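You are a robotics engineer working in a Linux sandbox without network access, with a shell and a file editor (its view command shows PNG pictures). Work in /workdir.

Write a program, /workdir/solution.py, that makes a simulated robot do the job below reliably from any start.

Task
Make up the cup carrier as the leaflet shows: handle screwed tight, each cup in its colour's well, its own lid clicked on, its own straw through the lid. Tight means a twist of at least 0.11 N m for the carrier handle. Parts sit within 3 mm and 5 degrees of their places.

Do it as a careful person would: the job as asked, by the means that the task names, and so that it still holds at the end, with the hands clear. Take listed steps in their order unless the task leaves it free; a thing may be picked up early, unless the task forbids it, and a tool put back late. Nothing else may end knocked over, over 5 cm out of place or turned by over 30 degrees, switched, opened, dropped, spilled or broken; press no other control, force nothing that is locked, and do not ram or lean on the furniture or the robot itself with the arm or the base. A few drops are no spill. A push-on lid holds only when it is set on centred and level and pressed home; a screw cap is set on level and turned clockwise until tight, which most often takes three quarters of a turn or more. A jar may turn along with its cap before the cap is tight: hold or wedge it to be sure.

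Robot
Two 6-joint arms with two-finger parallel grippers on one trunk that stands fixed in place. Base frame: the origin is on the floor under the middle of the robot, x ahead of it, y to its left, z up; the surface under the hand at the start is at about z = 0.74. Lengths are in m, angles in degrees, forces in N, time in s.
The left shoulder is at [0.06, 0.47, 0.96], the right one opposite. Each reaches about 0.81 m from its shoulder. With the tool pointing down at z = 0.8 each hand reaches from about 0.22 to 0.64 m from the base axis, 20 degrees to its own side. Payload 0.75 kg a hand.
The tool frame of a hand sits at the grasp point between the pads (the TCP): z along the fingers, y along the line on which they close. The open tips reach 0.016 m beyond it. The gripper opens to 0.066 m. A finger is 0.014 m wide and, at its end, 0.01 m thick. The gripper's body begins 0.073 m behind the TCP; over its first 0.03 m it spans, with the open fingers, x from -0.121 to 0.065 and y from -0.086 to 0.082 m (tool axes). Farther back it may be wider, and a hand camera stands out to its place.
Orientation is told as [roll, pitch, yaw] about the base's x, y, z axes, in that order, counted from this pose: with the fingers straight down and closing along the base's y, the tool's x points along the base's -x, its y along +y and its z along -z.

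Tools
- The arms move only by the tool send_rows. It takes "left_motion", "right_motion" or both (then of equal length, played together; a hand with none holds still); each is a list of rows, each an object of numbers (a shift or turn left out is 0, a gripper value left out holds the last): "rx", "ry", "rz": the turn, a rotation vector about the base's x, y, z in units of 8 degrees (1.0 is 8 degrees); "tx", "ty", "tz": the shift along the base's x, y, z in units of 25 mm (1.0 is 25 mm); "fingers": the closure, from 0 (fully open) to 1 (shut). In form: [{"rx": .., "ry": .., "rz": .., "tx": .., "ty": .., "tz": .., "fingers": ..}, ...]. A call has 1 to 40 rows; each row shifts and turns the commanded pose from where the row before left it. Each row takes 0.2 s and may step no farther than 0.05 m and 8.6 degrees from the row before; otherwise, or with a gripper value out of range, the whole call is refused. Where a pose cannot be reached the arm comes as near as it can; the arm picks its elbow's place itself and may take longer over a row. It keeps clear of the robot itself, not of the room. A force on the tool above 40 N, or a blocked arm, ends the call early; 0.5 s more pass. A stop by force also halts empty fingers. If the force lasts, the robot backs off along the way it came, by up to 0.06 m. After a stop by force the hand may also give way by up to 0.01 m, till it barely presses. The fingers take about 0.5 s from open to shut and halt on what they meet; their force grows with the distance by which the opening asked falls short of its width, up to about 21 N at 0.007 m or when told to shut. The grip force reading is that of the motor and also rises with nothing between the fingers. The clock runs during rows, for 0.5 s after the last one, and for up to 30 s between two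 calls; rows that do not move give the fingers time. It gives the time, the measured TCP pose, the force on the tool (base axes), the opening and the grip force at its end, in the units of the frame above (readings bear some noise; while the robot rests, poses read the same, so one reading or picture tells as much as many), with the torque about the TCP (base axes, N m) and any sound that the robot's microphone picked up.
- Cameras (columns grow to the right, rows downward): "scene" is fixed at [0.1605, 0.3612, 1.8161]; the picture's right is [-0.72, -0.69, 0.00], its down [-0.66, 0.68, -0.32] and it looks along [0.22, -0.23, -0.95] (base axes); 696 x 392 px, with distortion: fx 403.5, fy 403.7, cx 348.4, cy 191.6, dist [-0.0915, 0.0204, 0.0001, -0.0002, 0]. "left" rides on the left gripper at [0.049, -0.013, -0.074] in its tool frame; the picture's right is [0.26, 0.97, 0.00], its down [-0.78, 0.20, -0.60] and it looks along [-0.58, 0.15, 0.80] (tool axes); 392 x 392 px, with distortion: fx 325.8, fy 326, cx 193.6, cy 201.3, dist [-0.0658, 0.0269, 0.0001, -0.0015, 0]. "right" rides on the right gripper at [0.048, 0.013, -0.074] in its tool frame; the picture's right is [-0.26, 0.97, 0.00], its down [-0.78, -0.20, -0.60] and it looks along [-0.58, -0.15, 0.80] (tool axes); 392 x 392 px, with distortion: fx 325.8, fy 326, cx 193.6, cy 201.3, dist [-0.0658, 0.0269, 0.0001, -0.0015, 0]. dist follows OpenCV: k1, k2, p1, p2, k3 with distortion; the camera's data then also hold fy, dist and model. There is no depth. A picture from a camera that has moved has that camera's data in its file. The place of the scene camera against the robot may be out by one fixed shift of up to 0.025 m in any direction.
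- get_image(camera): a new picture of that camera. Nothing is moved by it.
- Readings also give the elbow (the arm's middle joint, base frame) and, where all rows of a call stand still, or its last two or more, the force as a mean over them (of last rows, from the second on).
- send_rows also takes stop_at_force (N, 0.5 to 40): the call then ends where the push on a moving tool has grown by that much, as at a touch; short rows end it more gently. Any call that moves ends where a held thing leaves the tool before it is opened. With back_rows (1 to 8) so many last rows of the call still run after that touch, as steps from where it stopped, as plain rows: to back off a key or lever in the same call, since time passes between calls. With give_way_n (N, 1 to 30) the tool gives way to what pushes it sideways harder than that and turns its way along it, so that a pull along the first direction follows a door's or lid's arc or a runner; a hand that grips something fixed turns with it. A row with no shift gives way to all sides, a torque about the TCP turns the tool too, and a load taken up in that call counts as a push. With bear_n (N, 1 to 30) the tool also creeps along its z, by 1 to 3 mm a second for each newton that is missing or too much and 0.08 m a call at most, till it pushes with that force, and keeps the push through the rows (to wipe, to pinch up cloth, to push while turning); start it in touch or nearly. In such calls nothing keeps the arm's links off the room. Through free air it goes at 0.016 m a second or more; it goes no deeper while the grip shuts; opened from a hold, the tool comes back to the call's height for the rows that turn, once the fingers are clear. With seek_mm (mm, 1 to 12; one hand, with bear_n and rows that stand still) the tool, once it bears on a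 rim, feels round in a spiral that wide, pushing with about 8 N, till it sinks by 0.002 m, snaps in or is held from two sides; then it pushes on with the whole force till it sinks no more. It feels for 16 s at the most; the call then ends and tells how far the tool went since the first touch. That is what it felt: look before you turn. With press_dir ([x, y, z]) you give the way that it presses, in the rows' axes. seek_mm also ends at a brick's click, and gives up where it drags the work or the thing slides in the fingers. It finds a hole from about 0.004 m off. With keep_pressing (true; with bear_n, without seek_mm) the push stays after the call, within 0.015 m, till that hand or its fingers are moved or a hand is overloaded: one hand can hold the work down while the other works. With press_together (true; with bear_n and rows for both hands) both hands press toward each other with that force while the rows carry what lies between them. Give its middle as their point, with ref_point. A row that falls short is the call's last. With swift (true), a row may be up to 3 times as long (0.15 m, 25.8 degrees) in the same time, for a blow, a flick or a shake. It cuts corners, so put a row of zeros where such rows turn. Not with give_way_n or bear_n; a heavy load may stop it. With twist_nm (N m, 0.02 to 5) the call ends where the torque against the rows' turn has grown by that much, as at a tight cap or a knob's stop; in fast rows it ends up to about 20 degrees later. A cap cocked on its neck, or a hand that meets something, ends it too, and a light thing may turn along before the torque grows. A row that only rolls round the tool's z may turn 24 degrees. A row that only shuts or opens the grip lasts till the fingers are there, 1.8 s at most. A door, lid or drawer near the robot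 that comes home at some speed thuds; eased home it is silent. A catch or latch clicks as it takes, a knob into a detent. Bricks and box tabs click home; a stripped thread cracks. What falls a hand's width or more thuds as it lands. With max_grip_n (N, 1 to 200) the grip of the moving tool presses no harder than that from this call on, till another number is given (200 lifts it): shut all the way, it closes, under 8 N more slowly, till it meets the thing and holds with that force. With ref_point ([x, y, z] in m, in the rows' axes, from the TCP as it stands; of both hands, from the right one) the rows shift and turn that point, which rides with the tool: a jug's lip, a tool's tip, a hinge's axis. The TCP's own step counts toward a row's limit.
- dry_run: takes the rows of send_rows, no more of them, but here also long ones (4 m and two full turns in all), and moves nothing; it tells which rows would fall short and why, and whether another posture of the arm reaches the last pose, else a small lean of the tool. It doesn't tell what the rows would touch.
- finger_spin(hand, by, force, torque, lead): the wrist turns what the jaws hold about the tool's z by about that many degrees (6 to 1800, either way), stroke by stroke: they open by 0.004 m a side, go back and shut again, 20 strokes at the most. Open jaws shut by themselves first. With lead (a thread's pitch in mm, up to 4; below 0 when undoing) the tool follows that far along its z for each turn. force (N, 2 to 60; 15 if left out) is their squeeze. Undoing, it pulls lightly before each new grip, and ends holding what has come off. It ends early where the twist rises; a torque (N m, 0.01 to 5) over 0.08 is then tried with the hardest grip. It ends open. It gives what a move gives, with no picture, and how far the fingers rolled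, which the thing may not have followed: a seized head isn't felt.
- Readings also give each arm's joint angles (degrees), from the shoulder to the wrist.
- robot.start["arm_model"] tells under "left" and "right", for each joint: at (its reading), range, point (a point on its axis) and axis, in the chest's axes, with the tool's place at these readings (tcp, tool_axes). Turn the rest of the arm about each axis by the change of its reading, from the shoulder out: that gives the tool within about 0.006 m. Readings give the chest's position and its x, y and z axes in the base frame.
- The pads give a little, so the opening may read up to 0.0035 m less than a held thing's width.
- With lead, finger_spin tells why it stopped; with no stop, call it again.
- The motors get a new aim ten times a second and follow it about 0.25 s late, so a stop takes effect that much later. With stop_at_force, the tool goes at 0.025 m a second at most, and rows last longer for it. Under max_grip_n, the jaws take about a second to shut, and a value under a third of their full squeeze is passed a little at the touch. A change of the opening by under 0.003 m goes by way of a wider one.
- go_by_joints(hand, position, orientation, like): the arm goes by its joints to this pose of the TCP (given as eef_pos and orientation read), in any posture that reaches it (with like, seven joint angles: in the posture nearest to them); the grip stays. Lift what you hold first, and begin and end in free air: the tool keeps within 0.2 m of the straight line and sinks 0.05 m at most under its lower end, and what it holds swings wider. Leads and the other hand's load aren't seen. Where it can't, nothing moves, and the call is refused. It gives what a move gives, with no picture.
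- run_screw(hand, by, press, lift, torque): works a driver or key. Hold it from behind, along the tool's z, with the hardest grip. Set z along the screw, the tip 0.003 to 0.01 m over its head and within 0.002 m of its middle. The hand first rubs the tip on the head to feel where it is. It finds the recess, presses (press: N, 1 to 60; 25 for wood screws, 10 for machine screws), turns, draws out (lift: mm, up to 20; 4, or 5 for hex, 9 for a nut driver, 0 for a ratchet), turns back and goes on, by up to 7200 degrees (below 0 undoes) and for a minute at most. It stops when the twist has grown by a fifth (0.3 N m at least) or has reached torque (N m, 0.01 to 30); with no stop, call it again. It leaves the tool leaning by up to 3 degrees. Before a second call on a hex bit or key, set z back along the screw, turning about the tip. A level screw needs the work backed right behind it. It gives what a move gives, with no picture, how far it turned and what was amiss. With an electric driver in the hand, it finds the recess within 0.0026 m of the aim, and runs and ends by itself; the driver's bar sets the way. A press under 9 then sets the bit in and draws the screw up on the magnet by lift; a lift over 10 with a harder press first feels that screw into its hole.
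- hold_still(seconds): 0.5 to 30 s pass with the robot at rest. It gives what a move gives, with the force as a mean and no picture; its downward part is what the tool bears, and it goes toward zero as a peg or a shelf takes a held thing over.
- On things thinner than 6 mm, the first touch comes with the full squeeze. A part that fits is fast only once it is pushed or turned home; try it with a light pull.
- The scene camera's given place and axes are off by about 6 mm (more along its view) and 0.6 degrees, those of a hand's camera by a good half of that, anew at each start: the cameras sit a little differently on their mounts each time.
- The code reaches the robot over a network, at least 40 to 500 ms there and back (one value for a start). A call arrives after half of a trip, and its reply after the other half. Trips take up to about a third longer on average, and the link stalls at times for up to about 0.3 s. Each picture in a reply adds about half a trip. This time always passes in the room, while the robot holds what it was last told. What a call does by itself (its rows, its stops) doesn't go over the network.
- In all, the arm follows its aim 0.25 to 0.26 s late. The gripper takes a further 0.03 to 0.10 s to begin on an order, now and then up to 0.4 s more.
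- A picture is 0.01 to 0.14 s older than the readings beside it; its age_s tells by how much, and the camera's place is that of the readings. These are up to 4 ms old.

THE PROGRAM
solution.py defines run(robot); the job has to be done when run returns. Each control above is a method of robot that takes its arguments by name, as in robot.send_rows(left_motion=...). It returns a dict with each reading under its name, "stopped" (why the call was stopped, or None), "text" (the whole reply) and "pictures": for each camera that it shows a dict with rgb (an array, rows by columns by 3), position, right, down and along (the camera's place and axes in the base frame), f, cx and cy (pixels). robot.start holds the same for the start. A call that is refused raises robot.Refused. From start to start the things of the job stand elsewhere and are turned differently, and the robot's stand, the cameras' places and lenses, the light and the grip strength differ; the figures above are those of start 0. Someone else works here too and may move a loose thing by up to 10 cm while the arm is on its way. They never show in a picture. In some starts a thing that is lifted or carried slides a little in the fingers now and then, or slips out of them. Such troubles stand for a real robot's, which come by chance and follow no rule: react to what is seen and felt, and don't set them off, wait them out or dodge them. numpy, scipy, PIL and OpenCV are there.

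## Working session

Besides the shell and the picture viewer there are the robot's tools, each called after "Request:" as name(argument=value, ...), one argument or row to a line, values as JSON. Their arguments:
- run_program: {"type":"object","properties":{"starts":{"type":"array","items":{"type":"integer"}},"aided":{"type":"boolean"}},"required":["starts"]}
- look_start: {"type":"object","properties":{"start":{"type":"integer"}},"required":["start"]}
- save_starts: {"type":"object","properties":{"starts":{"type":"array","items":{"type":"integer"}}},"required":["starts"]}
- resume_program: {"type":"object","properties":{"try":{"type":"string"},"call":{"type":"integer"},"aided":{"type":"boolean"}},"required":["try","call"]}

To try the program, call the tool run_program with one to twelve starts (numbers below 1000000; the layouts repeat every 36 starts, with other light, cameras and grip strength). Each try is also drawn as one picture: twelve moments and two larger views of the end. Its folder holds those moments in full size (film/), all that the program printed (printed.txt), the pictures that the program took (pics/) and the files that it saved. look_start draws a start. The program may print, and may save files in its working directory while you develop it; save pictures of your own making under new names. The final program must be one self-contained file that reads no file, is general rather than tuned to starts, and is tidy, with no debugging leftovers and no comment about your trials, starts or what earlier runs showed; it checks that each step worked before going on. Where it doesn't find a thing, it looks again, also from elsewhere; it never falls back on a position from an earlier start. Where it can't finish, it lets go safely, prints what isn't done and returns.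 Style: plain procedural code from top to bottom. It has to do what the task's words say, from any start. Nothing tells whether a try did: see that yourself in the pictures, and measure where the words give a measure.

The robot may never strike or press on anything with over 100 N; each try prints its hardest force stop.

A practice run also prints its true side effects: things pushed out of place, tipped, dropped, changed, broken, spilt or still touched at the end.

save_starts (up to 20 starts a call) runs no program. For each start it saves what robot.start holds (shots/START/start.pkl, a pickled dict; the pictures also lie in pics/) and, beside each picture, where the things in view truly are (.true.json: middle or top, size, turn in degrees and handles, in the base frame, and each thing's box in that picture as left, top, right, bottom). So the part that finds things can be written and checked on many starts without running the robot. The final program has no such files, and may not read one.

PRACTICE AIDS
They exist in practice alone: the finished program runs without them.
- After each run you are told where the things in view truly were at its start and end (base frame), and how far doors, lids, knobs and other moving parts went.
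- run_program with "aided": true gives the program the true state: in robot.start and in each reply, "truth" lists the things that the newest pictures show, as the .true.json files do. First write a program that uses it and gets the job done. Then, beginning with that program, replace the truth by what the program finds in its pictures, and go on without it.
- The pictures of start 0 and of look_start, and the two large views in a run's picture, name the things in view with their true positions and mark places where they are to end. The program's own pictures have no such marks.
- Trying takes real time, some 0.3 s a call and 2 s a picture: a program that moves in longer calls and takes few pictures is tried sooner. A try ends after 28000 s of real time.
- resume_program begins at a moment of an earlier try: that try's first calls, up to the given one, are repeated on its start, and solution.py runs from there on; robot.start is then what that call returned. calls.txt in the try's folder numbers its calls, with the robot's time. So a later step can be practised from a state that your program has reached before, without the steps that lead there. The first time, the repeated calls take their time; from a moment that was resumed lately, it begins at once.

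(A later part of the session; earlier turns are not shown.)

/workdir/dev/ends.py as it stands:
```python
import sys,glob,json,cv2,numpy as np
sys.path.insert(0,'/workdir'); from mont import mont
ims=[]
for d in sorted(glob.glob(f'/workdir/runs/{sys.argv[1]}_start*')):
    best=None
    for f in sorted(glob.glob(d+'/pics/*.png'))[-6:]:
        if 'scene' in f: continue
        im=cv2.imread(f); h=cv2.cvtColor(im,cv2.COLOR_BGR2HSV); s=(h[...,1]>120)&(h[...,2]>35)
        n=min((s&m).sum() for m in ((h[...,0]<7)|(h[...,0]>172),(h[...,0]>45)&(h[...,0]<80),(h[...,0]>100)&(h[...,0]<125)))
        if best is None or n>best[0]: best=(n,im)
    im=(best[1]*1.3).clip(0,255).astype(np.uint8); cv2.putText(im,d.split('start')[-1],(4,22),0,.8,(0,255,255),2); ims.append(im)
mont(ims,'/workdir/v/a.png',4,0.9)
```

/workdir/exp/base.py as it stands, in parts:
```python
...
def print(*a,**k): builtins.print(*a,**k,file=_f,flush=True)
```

View /workdir/v/a.png

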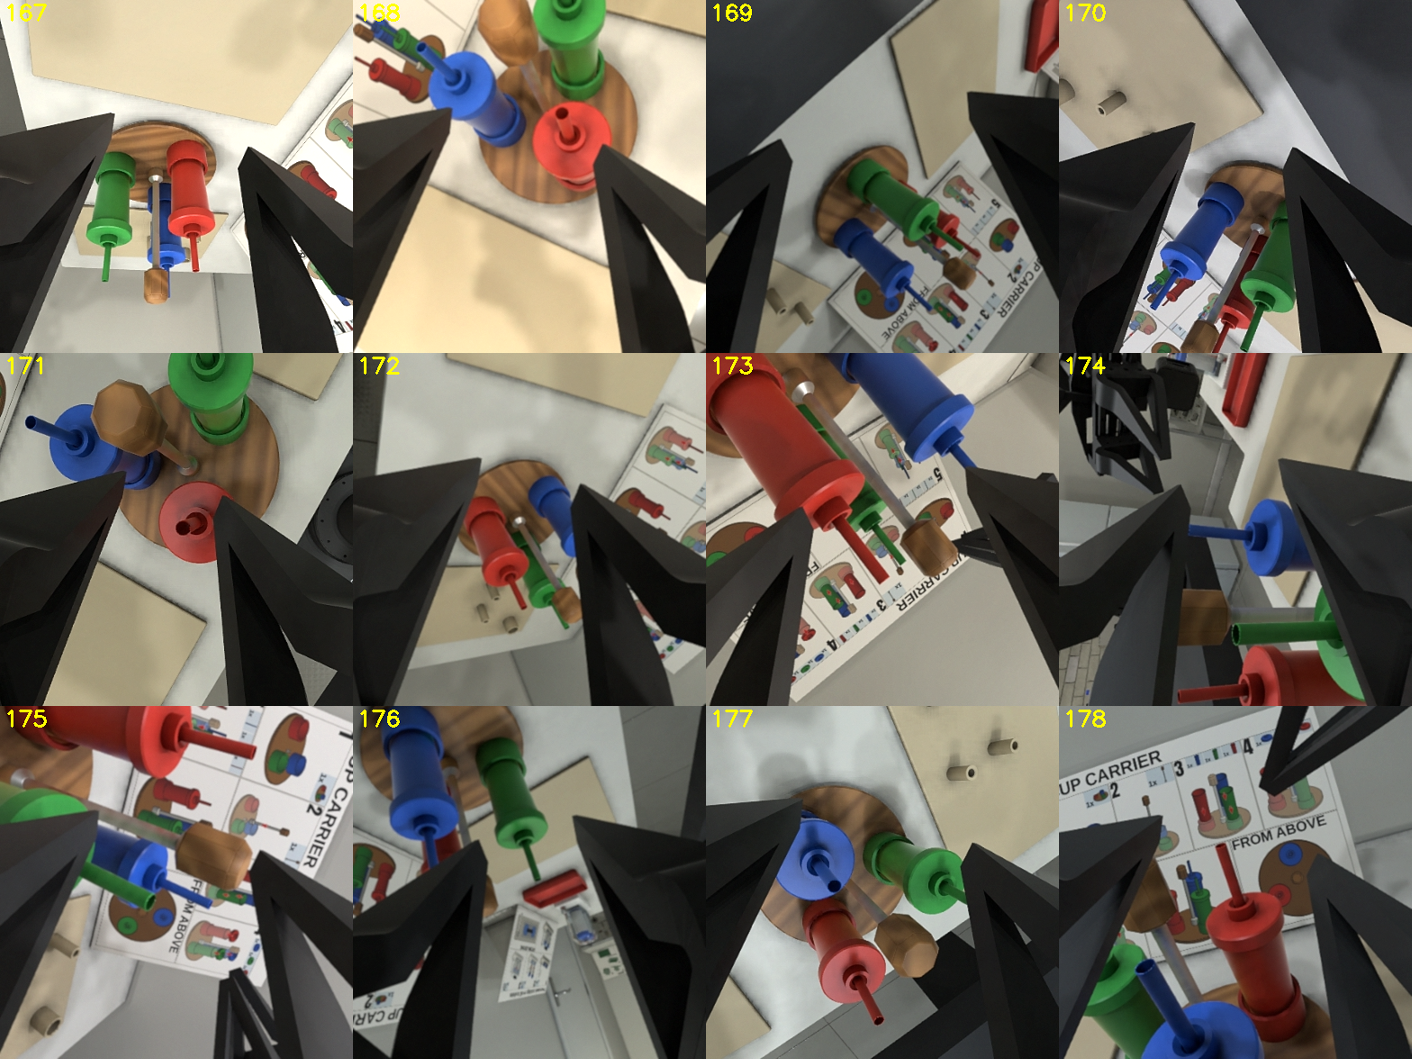

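Request:
run_program(
  starts=[179,180,181,182,183,184,185,186,187,188,189,190],
)

```text
start 179: the program ran to its end; ended at 1440 s after 624 calls; force stops 0; side effects: none; picture: runs/042_start179/film.png
truly, at the start (base frame, m): cup carrier middle [0.476, 0.026, 0.763], turned -107.0 degrees; juice cup middle [0.412, 0.386, 0.807], turned 58.0 degrees; cup straw middle [0.485, -0.23, 0.835], turned -90.0 degrees; juice cup middle [0.58, 0.411, 0.807], turned 74.0 degrees; cup straw middle [0.575, -0.165, 0.835], turned -90.0 degrees; juice cup middle [0.56, 0.33, 0.807], turned -161.0 degrees; cup straw middle [0.485, -0.16, 0.835], turned -90.0 degrees; carrier handle middle [0.606, -0.307, 0.848], turned -177.0 degrees; cup lid middle [0.583, 0.207, 0.759], turned 90.0 degrees; cup lid middle [0.448, -0.38, 0.755], turned 17.0 degrees; cup lid middle [0.342, -0.378, 0.755], turned 102.0 degrees; lid board middle [0.475, -0.235, 0.764], turned -90.0 degrees; cup board middle [0.477, 0.292, 0.744], turned -88.0 degrees
truly, at the end (base frame, m): cup carrier middle [0.482, 0.03, 0.763], turned -159.0 degrees; juice cup middle [0.522, 0.078, 0.813], turned -107.0 degrees; cup straw middle [0.522, 0.079, 0.845], turned 125.0 degrees; juice cup middle [0.421, 0.04, 0.813], turned 140.0 degrees; cup straw middle [0.42, 0.039, 0.846], turned -139.0 degrees; juice cup middle [0.505, -0.028, 0.813], turned -36.0 degrees; cup straw middle [0.506, -0.027, 0.846], turned -114.0 degrees; carrier handle middle [0.482, 0.03, 0.854], turned 90.0 degrees; cup lid middle [0.522, 0.078, 0.876], turned -61.0 degrees; cup lid middle [0.421, 0.04, 0.876], turned 51.0 degrees; cup lid middle [0.505, -0.028, 0.876], turned -31.0 degrees
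The carrier is made up.

start 180: the program ran to its end; ended at 1262 s after 490 calls; force stops 0; side effects: none; picture: runs/042_start180/film.png
truly, at the start (base frame, m): cup carrier middle [0.381, 0.134, 0.763], turned -100.0 degrees; juice cup middle [0.411, 0.566, 0.799], turned 2.0 degrees; cup straw middle [0.435, -0.13, 0.835], turned -90.0 degrees; juice cup middle [0.402, 0.413, 0.807], turned -179.0 degrees; cup straw middle [0.525, -0.065, 0.835], turned -90.0 degrees; juice cup middle [0.584, 0.463, 0.807], turned -105.0 degrees; cup straw middle [0.435, -0.06, 0.835], turned -90.0 degrees; carrier handle middle [0.597, -0.181, 0.84], turned 1.0 degrees; cup lid middle [0.32, 0.324, 0.759], turned 33.0 degrees; cup lid middle [0.45, -0.285, 0.755], turned 115.0 degrees; cup lid middle [0.334, -0.248, 0.759], turned -80.0 degrees; lid board middle [0.425, -0.135, 0.764], turned -90.0 degrees; cup board middle [0.425, 0.395, 0.744], turned -90.0 degrees; carrier leaflet middle [0.716, 0.166, 0.873], turned -89.0 degrees
truly, at the end (base frame, m): cup carrier middle [0.385, 0.135, 0.763], turned -178.0 degrees; juice cup middle [0.438, 0.169, 0.813], turned 31.0 degrees; cup straw middle [0.439, 0.168, 0.846], turned -158.0 degrees; juice cup middle [0.329, 0.165, 0.813], turned 22.0 degrees; cup straw middle [0.33, 0.166, 0.846], turned -125.0 degrees; juice cup middle [0.388, 0.074, 0.813], turned 66.0 degrees; cup straw middle [0.388, 0.073, 0.845], turned -46.0 degrees; carrier handle middle [0.385, 0.135, 0.854], turned -111.0 degrees; cup lid middle [0.438, 0.169, 0.876], turned 7.0 degrees; cup lid middle [0.329, 0.165, 0.876], turned -159.0 degrees; cup lid middle [0.388, 0.074, 0.876], turned 92.0 degrees; cup board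 middle [0.425, 0.395, 0.744], turned -90.0 degrees
The carrier is made up.

start 181: the program ran to its end; ended at 1540 s after 579 calls; force stops 0; side effects: none; picture: runs/042_start181/film.png
truly, at the start (base frame, m): cup carrier middle [0.436, -0.014, 0.763], turned -86.0 degrees; juice cup middle [0.496, 0.297, 0.807], turned -11.0 degrees; cup straw middle [0.485, -0.28, 0.835], turned -90.0 degrees; juice cup middle [0.487, 0.161, 0.807], turned 28.0 degrees; cup straw middle [0.575, -0.215, 0.835], turned -90.0 degrees; juice cup middle [0.587, 0.428, 0.777], turned -174.0 degrees; cup straw middle [0.485, -0.21, 0.835], turned -90.0 degrees; carrier handle middle [0.538, -0.203, 0.848], turned -21.0 degrees; cup lid middle [0.332, 0.256, 0.759], turned -124.0 degrees; cup lid middle [0.425, -0.397, 0.759], turned 83.0 degrees; cup lid middle [0.507, -0.331, 0.759], turned -92.0 degrees; lid board middle [0.475, -0.285, 0.764], turned -90.0 degrees; cup board middle [0.482, 0.24, 0.744], turned -92.0 degrees
truly, at the end (base frame, m): cup carrier middle [0.433, -0.011, 0.763], turned -161.0 degrees; juice cup middle [0.473, 0.037, 0.813], turned -158.0 degrees; cup straw middle [0.473, 0.037, 0.845], turned 164.0 degrees; juice cup middle [0.371, 0.0, 0.813], turned 34.0 degrees; cup straw middle [0.37, 0.0, 0.845], turned 147.0 degrees; juice cup middle [0.454, -0.069, 0.813], turned -177.0 degrees; cup straw middle [0.453, -0.07, 0.846], turned -17.0 degrees; carrier handle middle [0.433, -0.011, 0.854], turned -79.0 degrees; cup lid middle [0.473, 0.037, 0.876], turned -74.0 degrees; cup lid middle [0.371, 0.0, 0.876], turned -138.0 degrees; cup lid middle [0.454, -0.069, 0.876], turned -21.0 degrees; lid board middle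 [0.475, -0.285, 0.764], turned -90.0 degrees; scrap tray middle [0.535, 0.56, 0.755], turned -90.0 degrees
The carrier is made up.

start 182: the program ran to its end; ended at 1472 s after 576 calls; force stops 0; side effects: none; picture: runs/042_start182/film.png
truly, at the start (base frame, m): cup carrier middle [0.468, 0.041, 0.763], turned -98.0 degrees; juice cup middle [0.676, 0.476, 0.799], turned 146.0 degrees; cup straw middle [0.535, -0.23, 0.835], turned -90.0 degrees; juice cup middle [0.552, 0.362, 0.807], turned -176.0 degrees; cup straw middle [0.625, -0.165, 0.835], turned -90.0 degrees; juice cup middle [0.773, 0.365, 0.763], turned 100.0 degrees; cup straw middle [0.535, -0.16, 0.835], turned -90.0 degrees; carrier handle middle [0.582, -0.383, 0.84], turned -26.0 degrees; cup lid middle [0.526, 0.272, 0.759], turned 44.0 degrees; cup lid middle [0.471, -0.183, 0.759], turned 77.0 degrees; cup lid middle [0.362, -0.174, 0.759], turned -120.0 degrees; lid board middle [0.525, -0.235, 0.764], turned -90.0 degrees; cup board middle [0.53, 0.316, 0.744], turned -87.0 degrees
truly, at the end (base frame, m): cup carrier middle [0.468, 0.043, 0.763], turned 72.0 degrees; juice cup middle [0.481, -0.017, 0.813], turned -99.0 degrees; cup straw middle [0.482, -0.016, 0.845], turned 29.0 degrees; juice cup middle [0.514, 0.085, 0.813], turned 44.0 degrees; cup straw middle [0.513, 0.085, 0.846], turned 149.0 degrees; juice cup middle [0.408, 0.062, 0.813], turned -79.0 degrees; cup straw middle [0.407, 0.062, 0.845], turned -150.0 degrees; carrier handle middle [0.468, 0.043, 0.854], turned -147.0 degrees; cup lid middle [0.481, -0.017, 0.876], turned -130.0 degrees; cup lid middle [0.514, 0.085, 0.876], turned -33.0 degrees; cup lid middle [0.408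, 0.062, 0.876], turned 0.0 degrees
Setback: the handle is not where it was
The carrier is made up.

start 183: the program ran to its end; ended at 1352 s after 530 calls; force stops 0; side effects: none; picture: runs/042_start183/film.png
truly, at the start (base frame, m): cup carrier middle [0.363, 0.138, 0.763], turned 81.0 degrees; juice cup middle [0.53, 0.338, 0.807], turned -89.0 degrees; cup straw middle [0.431, -0.129, 0.835], turned -91.0 degrees; juice cup middle [0.499, 0.463, 0.807], turned -79.0 degrees; cup straw middle [0.521, -0.065, 0.835], turned -91.0 degrees; juice cup middle [0.407, 0.466, 0.807], turned 160.0 degrees; cup straw middle [0.431, -0.059, 0.835], turned -91.0 degrees; carrier handle middle [0.523, 0.171, 0.84], turned 88.0 degrees; cup lid middle [0.284, 0.474, 0.759], turned -102.0 degrees; cup lid middle [0.417, -0.227, 0.759], turned -60.0 degrees; cup lid middle [0.307, -0.057, 0.759], turned 71.0 degrees; lid board middle [0.421, -0.134, 0.764], turned -91.0 degrees; cup board middle [0.43, 0.392, 0.744], turned -89.0 degrees
truly, at the end (base frame, m): cup carrier middle [0.342, 0.137, 0.763], turned -55.0 degrees; juice cup middle [0.286, 0.164, 0.813], turned 110.0 degrees; cup straw middle [0.284, 0.164, 0.846], turned -7.0 degrees; juice cup middle [0.346, 0.076, 0.813], turned -90.0 degrees; cup straw middle [0.347, 0.075, 0.845], turned -63.0 degrees; juice cup middle [0.392, 0.173, 0.813], turned -125.0 degrees; cup straw middle [0.393, 0.172, 0.846], turned -172.0 degrees; carrier handle middle [0.342, 0.137, 0.854], turned -67.0 degrees; cup lid middle [0.286, 0.164, 0.876], turned -8.0 degrees; cup lid middle [0.346, 0.076, 0.876], turned -167.0 degrees; cup lid middle [0.392, 0.173, 0.876], turned -52.0 degrees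; cup board middle [0.43, 0.392, 0.744], turned -89.0 degrees
Setback: the red straw is not where it was
The carrier is made up.

start 184: the program ran to its end; ended at 1196 s after 481 calls; force stops 0; side effects: none; picture: runs/042_start184/film.png
truly, at the start (base frame, m): cup carrier middle [0.414, 0.11, 0.763], turned -89.0 degrees; juice cup middle [0.525, 0.302, 0.807], turned 139.0 degrees; cup straw middle [0.435, -0.13, 0.835], turned -90.0 degrees; juice cup middle [0.632, 0.378, 0.799], turned 122.0 degrees; cup straw middle [0.525, -0.065, 0.835], turned -90.0 degrees; juice cup middle [0.38, 0.33, 0.807], turned -108.0 degrees; cup straw middle [0.435, -0.06, 0.835], turned -90.0 degrees; carrier handle middle [0.566, -0.057, 0.848], turned -83.0 degrees; cup lid middle [0.347, 0.474, 0.759], turned 81.0 degrees; cup lid middle [0.375, -0.123, 0.759], turned -13.0 degrees; cup lid middle [0.407, -0.263, 0.757], turned 96.0 degrees; lid board middle [0.425, -0.135, 0.764], turned -90.0 degrees; cup board middle [0.425, 0.395, 0.744], turned -90.0 degrees; carrier leaflet middle [0.707, 0.11, 0.873], turned -92.0 degrees
truly, at the end (base frame, m): cup carrier middle [0.417, 0.122, 0.763], turned 162.0 degrees; juice cup middle [0.478, 0.135, 0.813], turned -29.0 degrees; cup straw middle [0.478, 0.134, 0.846], turned -164.0 degrees; juice cup middle [0.375, 0.167, 0.813], turned 112.0 degrees; cup straw middle [0.375, 0.166, 0.846], turned -128.0 degrees; juice cup middle [0.398, 0.063, 0.813], turned -65.0 degrees; cup straw middle [0.398, 0.063, 0.845], turned -52.0 degrees; carrier handle middle [0.417, 0.122, 0.854], turned -153.0 degrees; cup lid middle [0.478, 0.135, 0.876], turned 97.0 degrees; cup lid middle [0.375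, 0.167, 0.876], turned 2.0 degrees; cup lid middle [0.398, 0.063, 0.876], turned -111.0 degrees; cup board middle [0.425, 0.395, 0.744], turned -90.0 degrees
The carrier is made up.

start 185: the program ran to its end; ended at 1506 s after 554 calls; force stops 0; side effects: none; picture: runs/042_start185/film.png
truly, at the start (base frame, m): cup carrier middle [0.486, 0.134, 0.763], turned 116.0 degrees; juice cup middle [0.605, 0.588, 0.778], turned 1.0 degrees; cup straw middle [0.485, -0.13, 0.835], turned -90.0 degrees; juice cup middle [0.43, 0.419, 0.807], turned 90.0 degrees; cup straw middle [0.575, -0.065, 0.835], turned -90.0 degrees; juice cup middle [0.428, 0.337, 0.807], turned -71.0 degrees; cup straw middle [0.485, -0.06, 0.835], turned -90.0 degrees; carrier handle middle [0.541, -0.093, 0.848], turned -93.0 degrees; cup lid middle [0.539, 0.41, 0.759], turned -174.0 degrees; cup lid middle [0.328, -0.28, 0.755], turned 125.0 degrees; cup lid middle [0.425, -0.11, 0.759], turned 34.0 degrees; lid board middle [0.475, -0.135, 0.764], turned -90.0 degrees
truly, at the end (base frame, m): cup carrier middle [0.491, 0.144, 0.763], turned 169.0 degrees; juice cup middle [0.55, 0.166, 0.813], turned 62.0 degrees; cup straw middle [0.55, 0.165, 0.846], turned -122.0 degrees; juice cup middle [0.445, 0.185, 0.813], turned -84.0 degrees; cup straw middle [0.444, 0.186, 0.846], turned 168.0 degrees; juice cup middle [0.481, 0.084, 0.813], turned -109.0 degrees; cup straw middle [0.481, 0.085, 0.846], turned -40.0 degrees; carrier handle middle [0.491, 0.144, 0.854], turned 27.0 degrees; cup lid middle [0.55, 0.166, 0.876], turned -122.0 degrees; cup lid middle [0.445, 0.185, 0.876], turned -19.0 degrees; cup lid middle [0.481, 0.084, 0.876], turned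 -131.0 degrees; cup board middle [0.45, 0.403, 0.744], turned -89.0 degrees
Setback: the right arm was stopped: stopped in row 11 (right hand): the held thing left the tool; the commanded pose is now the measured one
The carrier is made up.

start 186: the program ran to its end; ended at 1646 s after 676 calls; force stops 0; side effects: none; picture: runs/042_start186/film.png
truly, at the start (base frame, m): cup carrier middle [0.491, -0.009, 0.763], turned -99.0 degrees; juice cup middle [0.588, 0.306, 0.807], turned 148.0 degrees; cup straw middle [0.485, -0.28, 0.835], turned -90.0 degrees; juice cup middle [0.536, 0.204, 0.807], turned 175.0 degrees; cup straw middle [0.575, -0.215, 0.835], turned -90.0 degrees; juice cup middle [0.476, 0.358, 0.807], turned -101.0 degrees; cup straw middle [0.485, -0.21, 0.835], turned -90.0 degrees; carrier handle middle [0.535, -0.463, 0.84], turned -176.0 degrees; cup lid middle [0.335, 0.275, 0.759], turned -109.0 degrees; cup lid middle [0.312, -0.201, 0.759], turned 10.0 degrees; cup lid middle [0.629, -0.281, 0.759], turned 168.0 degrees; lid board middle [0.475, -0.285, 0.764], turned -90.0 degrees; cup board middle [0.482, 0.245, 0.744], turned -90.0 degrees
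truly, at the end (base frame, m): cup carrier middle [0.494, -0.009, 0.763], turned -141.0 degrees; juice cup middle [0.516, 0.05, 0.813], turned 107.0 degrees; cup straw middle [0.514, 0.05, 0.846], turned 122.0 degrees; juice cup middle [0.433, -0.019, 0.813], turned -177.0 degrees; cup straw middle [0.433, -0.02, 0.845], turned -162.0 degrees; juice cup middle [0.534, -0.057, 0.813], turned -90.0 degrees; cup straw middle [0.533, -0.057, 0.845], turned -135.0 degrees; carrier handle middle [0.494, -0.009, 0.854], turned -86.0 degrees; cup lid middle [0.516, 0.05, 0.876], turned -44.0 degrees; cup lid middle [0.433, -0.019, 0.876], turned 99.0 degrees; cup lid middle [0.534, -0.057, 0.876], turned -86.0 degrees; scrap tray middle [0.535, 0.56, 0.755], turned -90.0 degrees; lid board middle [0.475, -0.285, 0.764], turned -90.0 degrees
The carrier is made up.

start 187: the program ran to its end; ended at 1267 s after 464 calls; force stops 0; side effects: none; picture: runs/042_start187/film.png
truly, at the start (base frame, m): cup carrier middle [0.374, 0.08, 0.763], turned -104.0 degrees; juice cup middle [0.56, 0.346, 0.799], turned -153.0 degrees; cup straw middle [0.384, -0.179, 0.835], turned -91.0 degrees; juice cup middle [0.436, 0.476, 0.807], turned -52.0 degrees; cup straw middle [0.475, -0.115, 0.835], turned -91.0 degrees; juice cup middle [0.337, 0.473, 0.807], turned 174.0 degrees; cup straw middle [0.385, -0.109, 0.835], turned -91.0 degrees; carrier handle middle [0.478, -0.349, 0.84], turned -87.0 degrees; cup lid middle [0.35, 0.323, 0.759], turned -67.0 degrees; cup lid middle [0.385, -0.245, 0.759], turned 170.0 degrees; cup lid middle [0.284, -0.212, 0.759], turned 38.0 degrees; lid board middle [0.374, -0.184, 0.764], turned -91.0 degrees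; carrier leaflet middle [0.662, 0.078, 0.873], turned -93.0 degrees; cup board middle [0.362, 0.378, 0.744], turned -96.0 degrees
truly, at the end (base frame, m): cup carrier middle [0.378, 0.083, 0.763], turned 116.0 degrees; juice cup middle [0.43, 0.048, 0.813], turned 57.0 degrees; cup straw middle [0.43, 0.048, 0.845], turned 37.0 degrees; juice cup middle [0.383, 0.145, 0.813], turned 58.0 degrees; cup straw middle [0.382, 0.144, 0.845], turned -180.0 degrees; juice cup middle [0.321, 0.056, 0.813], turned 138.0 degrees; cup straw middle [0.322, 0.055, 0.845], turned -91.0 degrees; carrier handle middle [0.378, 0.083, 0.854], turned -146.0 degrees; cup lid middle [0.43, 0.048, 0.876], turned 92.0 degrees; cup lid middle [0.383, 0.145, 0.876], turned 1.0 degrees; cup lid middle [0.321, 0.056, 0.876], turned -117.0 degrees; cup board middle [0.362, 0.378, 0.744], turned -96.0 degrees; scrap tray middle [0.435, 0.66, 0.755], turned -90.0 degrees
The carrier is made up.

start 188: the program ran to its end; ended at 1550 s after 595 calls; force stops 0; side effects: none; picture: runs/042_start188/film.png
truly, at the start (base frame, m): cup carrier middle [0.429, 0.066, 0.763], turned -86.0 degrees; juice cup middle [0.425, 0.264, 0.807], turned 12.0 degrees; cup straw middle [0.485, -0.18, 0.835], turned -90.0 degrees; juice cup middle [0.542, 0.531, 0.777], turned -167.0 degrees; cup straw middle [0.575, -0.115, 0.835], turned -90.0 degrees; juice cup middle [0.578, 0.34, 0.807], turned 166.0 degrees; cup straw middle [0.485, -0.11, 0.835], turned -90.0 degrees; carrier handle middle [0.587, -0.19, 0.848], turned 82.0 degrees; cup lid middle [0.402, 0.386, 0.759], turned 95.0 degrees; cup lid middle [0.407, -0.309, 0.758], turned 77.0 degrees; cup lid middle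 [0.317, -0.3, 0.756], turned -14.0 degrees; cup board middle [0.476, 0.343, 0.744], turned -89.0 degrees; carrier leaflet middle [0.76, 0.08, 0.873], turned -90.0 degrees
truly, at the end (base frame, m): cup carrier middle [0.43, 0.068, 0.763], turned -168.0 degrees; juice cup middle [0.476, 0.11, 0.813], turned 86.0 degrees; cup straw middle [0.475, 0.109, 0.846], turned 94.0 degrees; juice cup middle [0.371, 0.088, 0.813], turned 110.0 degrees; cup straw middle [0.369, 0.087, 0.846], turned 99.0 degrees; juice cup middle [0.443, 0.007, 0.813], turned -98.0 degrees; cup straw middle [0.442, 0.006, 0.845], turned -38.0 degrees; carrier handle middle [0.43, 0.068, 0.854], turned -25.0 degrees; cup lid middle [0.476, 0.11, 0.876], turned 105.0 degrees; cup lid middle [0.371, 0.088, 0.876], turned 65.0 degrees; cup lid middle [0.443, 0.007, 0.876], turned -78.0 degrees; cup board middle [0.476, 0.343, 0.744], turned -89.0 degrees
The carrier is made up.

start 189: the program ran to its end; ended at 1788 s after 635 calls; force stops 0; side effects: none; picture: runs/042_start189/film.png
truly, at the start (base frame, m): cup carrier middle [0.46, -0.02, 0.763], turned -90.0 degrees; juice cup middle [0.46, 0.426, 0.763], turned -159.0 degrees; cup straw middle [0.485, -0.28, 0.835], turned -90.0 degrees; juice cup middle [0.552, 0.16, 0.807], turned 155.0 degrees; cup straw middle [0.575, -0.215, 0.835], turned -90.0 degrees; juice cup middle [0.533, 0.288, 0.807], turned -34.0 degrees; cup straw middle [0.485, -0.21, 0.835], turned -90.0 degrees; carrier handle middle [0.63, -0.123, 0.84], turned -89.0 degrees; cup lid middle [0.399, 0.291, 0.759], turned -156.0 degrees; cup lid middle [0.42, -0.21, 0.759], turned -37.0 degrees; cup lid middle [0.327, -0.304,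 0.759], turned 112.0 degrees; fresh cartridge middle [0.54, 0.768, 0.825], turned -90.0 degrees; filter hood middle [0.54, 0.805, 0.839], turned -90.0 degrees; scrap tray middle [0.535, 0.561, 0.755], turned -90.0 degrees; fresh cartridge middle [0.54, 0.842, 0.825], turned -90.0 degrees; water filter middle [0.535, 0.784, 0.828], turned -90.0 degrees
truly, at the end (base frame, m): cup carrier middle [0.452, -0.017, 0.763], turned -162.0 degrees; juice cup middle [0.494, 0.031, 0.813], turned 42.0 degrees; cup straw middle [0.494, 0.03, 0.845], turned 163.0 degrees; juice cup middle [0.391, -0.004, 0.813], turned 142.0 degrees; cup straw middle [0.391, -0.006, 0.846], turned -125.0 degrees; juice cup middle [0.473, -0.075, 0.813], turned 130.0 degrees; cup straw middle [0.472, -0.075, 0.846], turned -63.0 degrees; carrier handle middle [0.452, -0.017, 0.854], turned -156.0 degrees; cup lid middle [0.494, 0.031, 0.876], turned -79.0 degrees; cup lid middle [0.391, -0.004, 0.876], turned -43.0 degrees; cup lid middle [0.473, -0.075, 0.876], turned 59.0 degrees; scrap tray middle [0.535, 0.561, 0.755], turned -90.0 degrees; lid board middle [0.474, -0.285, 0.764], turned -90.0 degrees
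The carrier is made up.

start 190: the program ran to its end; ended at 1455 s after 600 calls; force stops 0; side effects: none; picture: runs/042_start190/film.png
truly, at the start (base frame, m): cup carrier middle [0.529, 0.082, 0.763], turned -101.0 degrees; juice cup middle [0.582, 0.35, 0.807], turned -33.0 degrees; cup straw middle [0.535, -0.18, 0.835], turned -88.0 degrees; juice cup middle [0.472, 0.282, 0.807], turned -161.0 degrees; cup straw middle [0.622, -0.112, 0.835], turned -88.0 degrees; juice cup middle [0.572, 0.529, 0.777], turned -54.0 degrees; cup straw middle [0.532, -0.11, 0.835], turned -88.0 degrees; carrier handle middle [0.499, -0.273, 0.848], turned 131.0 degrees; cup lid middle [0.402, 0.388, 0.759], turned 115.0 degrees; cup lid middle [0.36, -0.171, 0.758], turned -6.0 degrees; cup lid middle [0.402, -0.293, 0.759], turned -103.0 degrees; lid board middle [0.525, -0.185, 0.764], turned -88.0 degrees; cup board middle [0.506, 0.342, 0.744], turned -88.0 degrees
truly, at the end (base frame, m): cup carrier middle [0.532, 0.086, 0.763], turned -24.0 degrees; juice cup middle [0.47, 0.078, 0.813], turned -30.0 degrees; cup straw middle [0.47, 0.079, 0.845], turned -89.0 degrees; juice cup middle [0.569, 0.036, 0.813], turned 26.0 degrees; cup straw middle [0.569, 0.036, 0.845], turned -117.0 degrees; juice cup middle [0.557, 0.141, 0.813], turned 41.0 degrees; cup straw middle [0.557, 0.14, 0.846], turned -138.0 degrees; carrier handle middle [0.532, 0.086, 0.854], turned -31.0 degrees; cup lid middle [0.47, 0.078, 0.876], turned -70.0 degrees; cup lid middle [0.569, 0.036, 0.876], turned 178.0 degrees; cup lid middle [0.557, 0.141, 0.876], turned -123.0 degrees; cup board middle [0.506, 0.342, 0.744], turned -88.0 degrees
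The carrier is made up.
```

```bash
cd /workdir && cmp solution.py final_v2.py && echo same && wc -l solution.py && python3 -c "import ast;ast.parse(open('solution.py').read());print('parses')" && python3 dev/ends.py 042 && ls -la v/a.png && ls
```

```text
same
2183 solution.py
parses
-rw-r--r-- 1 agent agent 2177469 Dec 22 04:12 v/a.png
build.py
dev
exp
final_v1.py
final_v2.py
kin.py
mont.py
pics
runs
shots
solution.py
src
start0
sub.py
v
```

View /workdir/v/a.png

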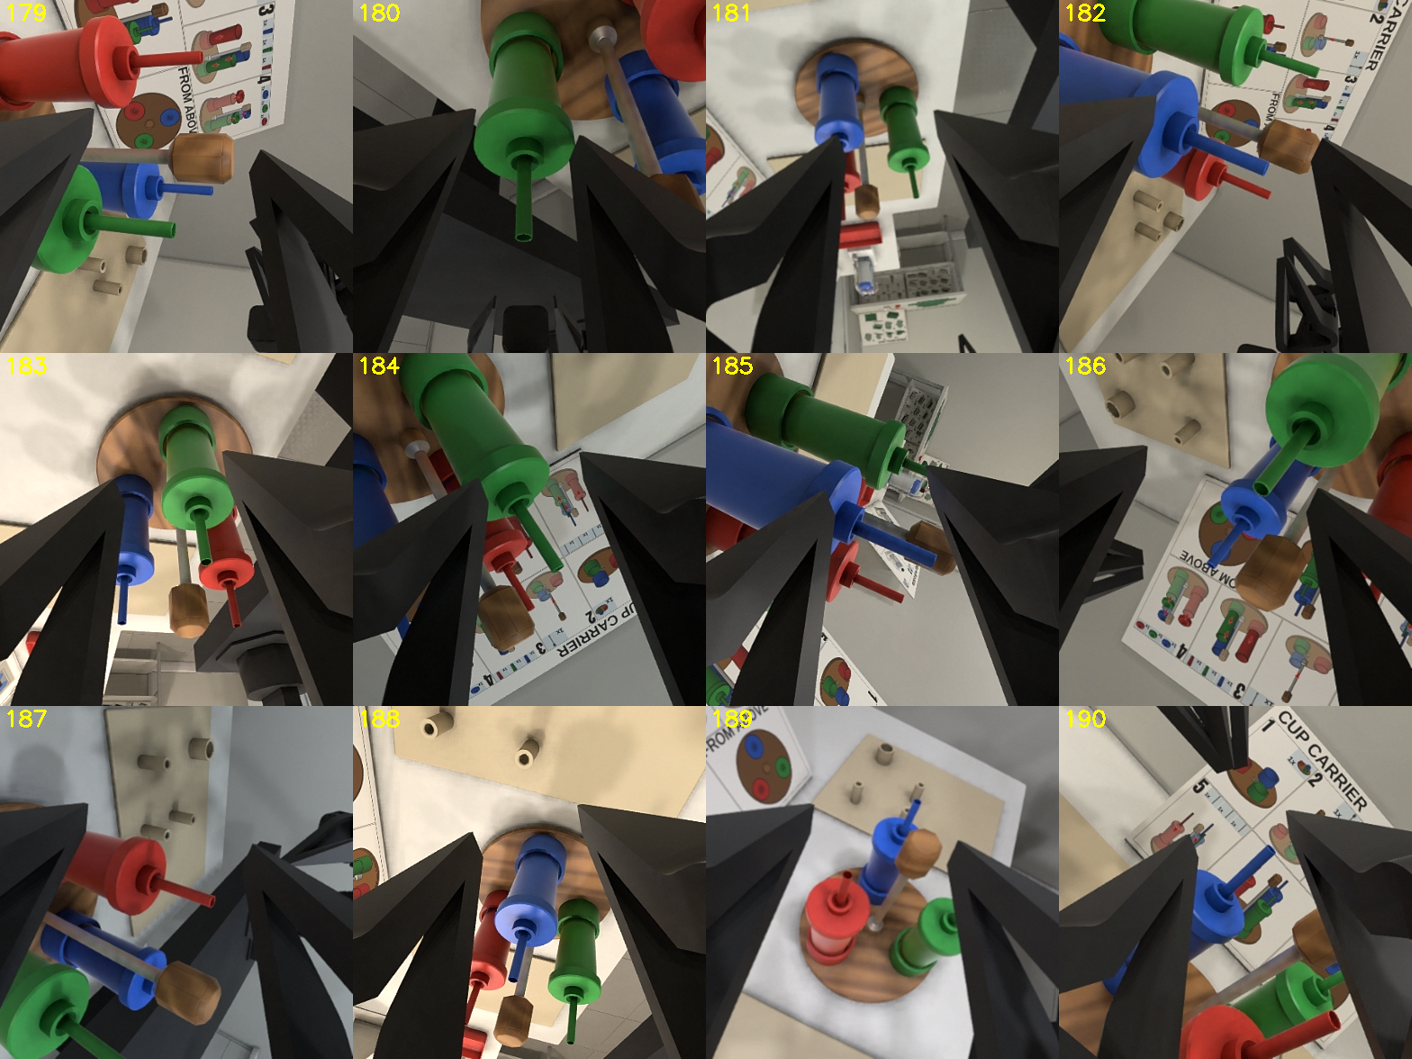

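```bash
cd /workdir && cat dev/ends.py; ls runs | tail -5; ls runs/*042* | head -30
```

```text
import sys,glob,json,cv2,numpy as np
sys.path.insert(0,'/workdir'); from mont import mont
ims=[]
for d in sorted(glob.glob(f'/workdir/runs/{sys.argv[1]}_start*')):
    best=None
    for f in sorted(glob.glob(d+'/pics/*.png'))[-6:]:
        if 'scene' in f: continue
        im=cv2.imread(f); h=cv2.cvtColor(im,cv2.COLOR_BGR2HSV); s=(h[...,1]>120)&(h[...,2]>35)
        n=min((s&m).sum() for m in ((h[...,0]<7)|(h[...,0]>172),(h[...,0]>45)&(h[...,0]<80),(h[...,0]>100)&(h[...,0]<125)))
        if best is None or n>best[0]: best=(n,im)
    im=(best[1]*1.3).clip(0,255).astype(np.uint8); cv2.putText(im,d.split('start')[-1],(4,22),0,.8,(0,255,255),2); ims.append(im)
mont(ims,'/workdir/v/a.png',4,0.9)
042_start186
042_start187
042_start188
042_start189
042_start190
runs/042_start179:
calls.txt
film
film.png
pics
printed.txt
solution.py

runs/042_start180:
calls.txt
film
film.png
pics
printed.txt
solution.py

runs/042_start181:
calls.txt
film
film.png
pics
printed.txt
solution.py

runs/042_start182:
calls.txt
film
film.png
pics
printed.txt
```

```bash
cd /workdir && for d in runs/04[012]_start*; do cmp -s $d/solution.py solution.py || echo "DIFFERS $d"; done; ls -d runs/04[012]_start* | wc -l; for s in 168 185 156 158 172 182 183; do echo "=== $s"; cat runs/04[012]_start$s/printed.txt | head -30; done; echo; echo "distinct printed lines:"; cat runs/04[012]_start*/printed.txt | sort | uniq -c | sort -rn | head -30
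```

```text
36
=== 168
Setback: the left arm was stopped: stopped in row 7 (left hand): the held thing left the tool; the commanded pose is now the measured one
The carrier is made up.
=== 185
Setback: the right arm was stopped: stopped in row 11 (right hand): the held thing left the tool; the commanded pose is now the measured one
The carrier is made up.
=== 156
Setback: the green lid is not where it was
The carrier is made up.
=== 158
Setback: the left arm cannot reach
The carrier is made up.
=== 172
Setback: the handle is not where it should be
Setback: the handle is not where it should be
Setback: the handle is not where it was
Setback: the left arm cannot reach
The carrier is made up.
=== 182
Setback: the handle is not where it was
The carrier is made up.
=== 183
Setback: the red straw is not where it was
The carrier is made up.

distinct printed lines:
     36 The carrier is made up.
      2 Setback: the left arm cannot reach
      2 Setback: the handle is not where it was
      2 Setback: the handle is not where it should be
      1 Setback: the right arm was stopped: stopped in row 11 (right hand): the held thing left the tool; the commanded pose is now the measured one
      1 Setback: the red straw is not where it was
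      1 Setback: the left arm was stopped: stopped in row 7 (left hand): the held thing left the tool; the commanded pose is now the measured one
      1 Setback: the green lid is not where it was
```

```bash
cd /workdir && for s in 168 185; do echo "=== $s"; wc -l runs/04[012]_start$s/calls.txt; grep -n -i -E "thud|left the|leaves|slip|drop|click" runs/04[012]_start$s/calls.txt | cut -c1-260; done; head -5 runs/042_start185/calls.txt | cut -c1-260
```

```text
=== 168
608 runs/041_start168/calls.txt
=== 185
554 runs/042_start185/calls.txt
1 1.5 s send_rows
2 3.4 s send_rows
3 4.3 s go_by_joints
4 8.5 s send_rows
5 9.4 s go_by_joints
```

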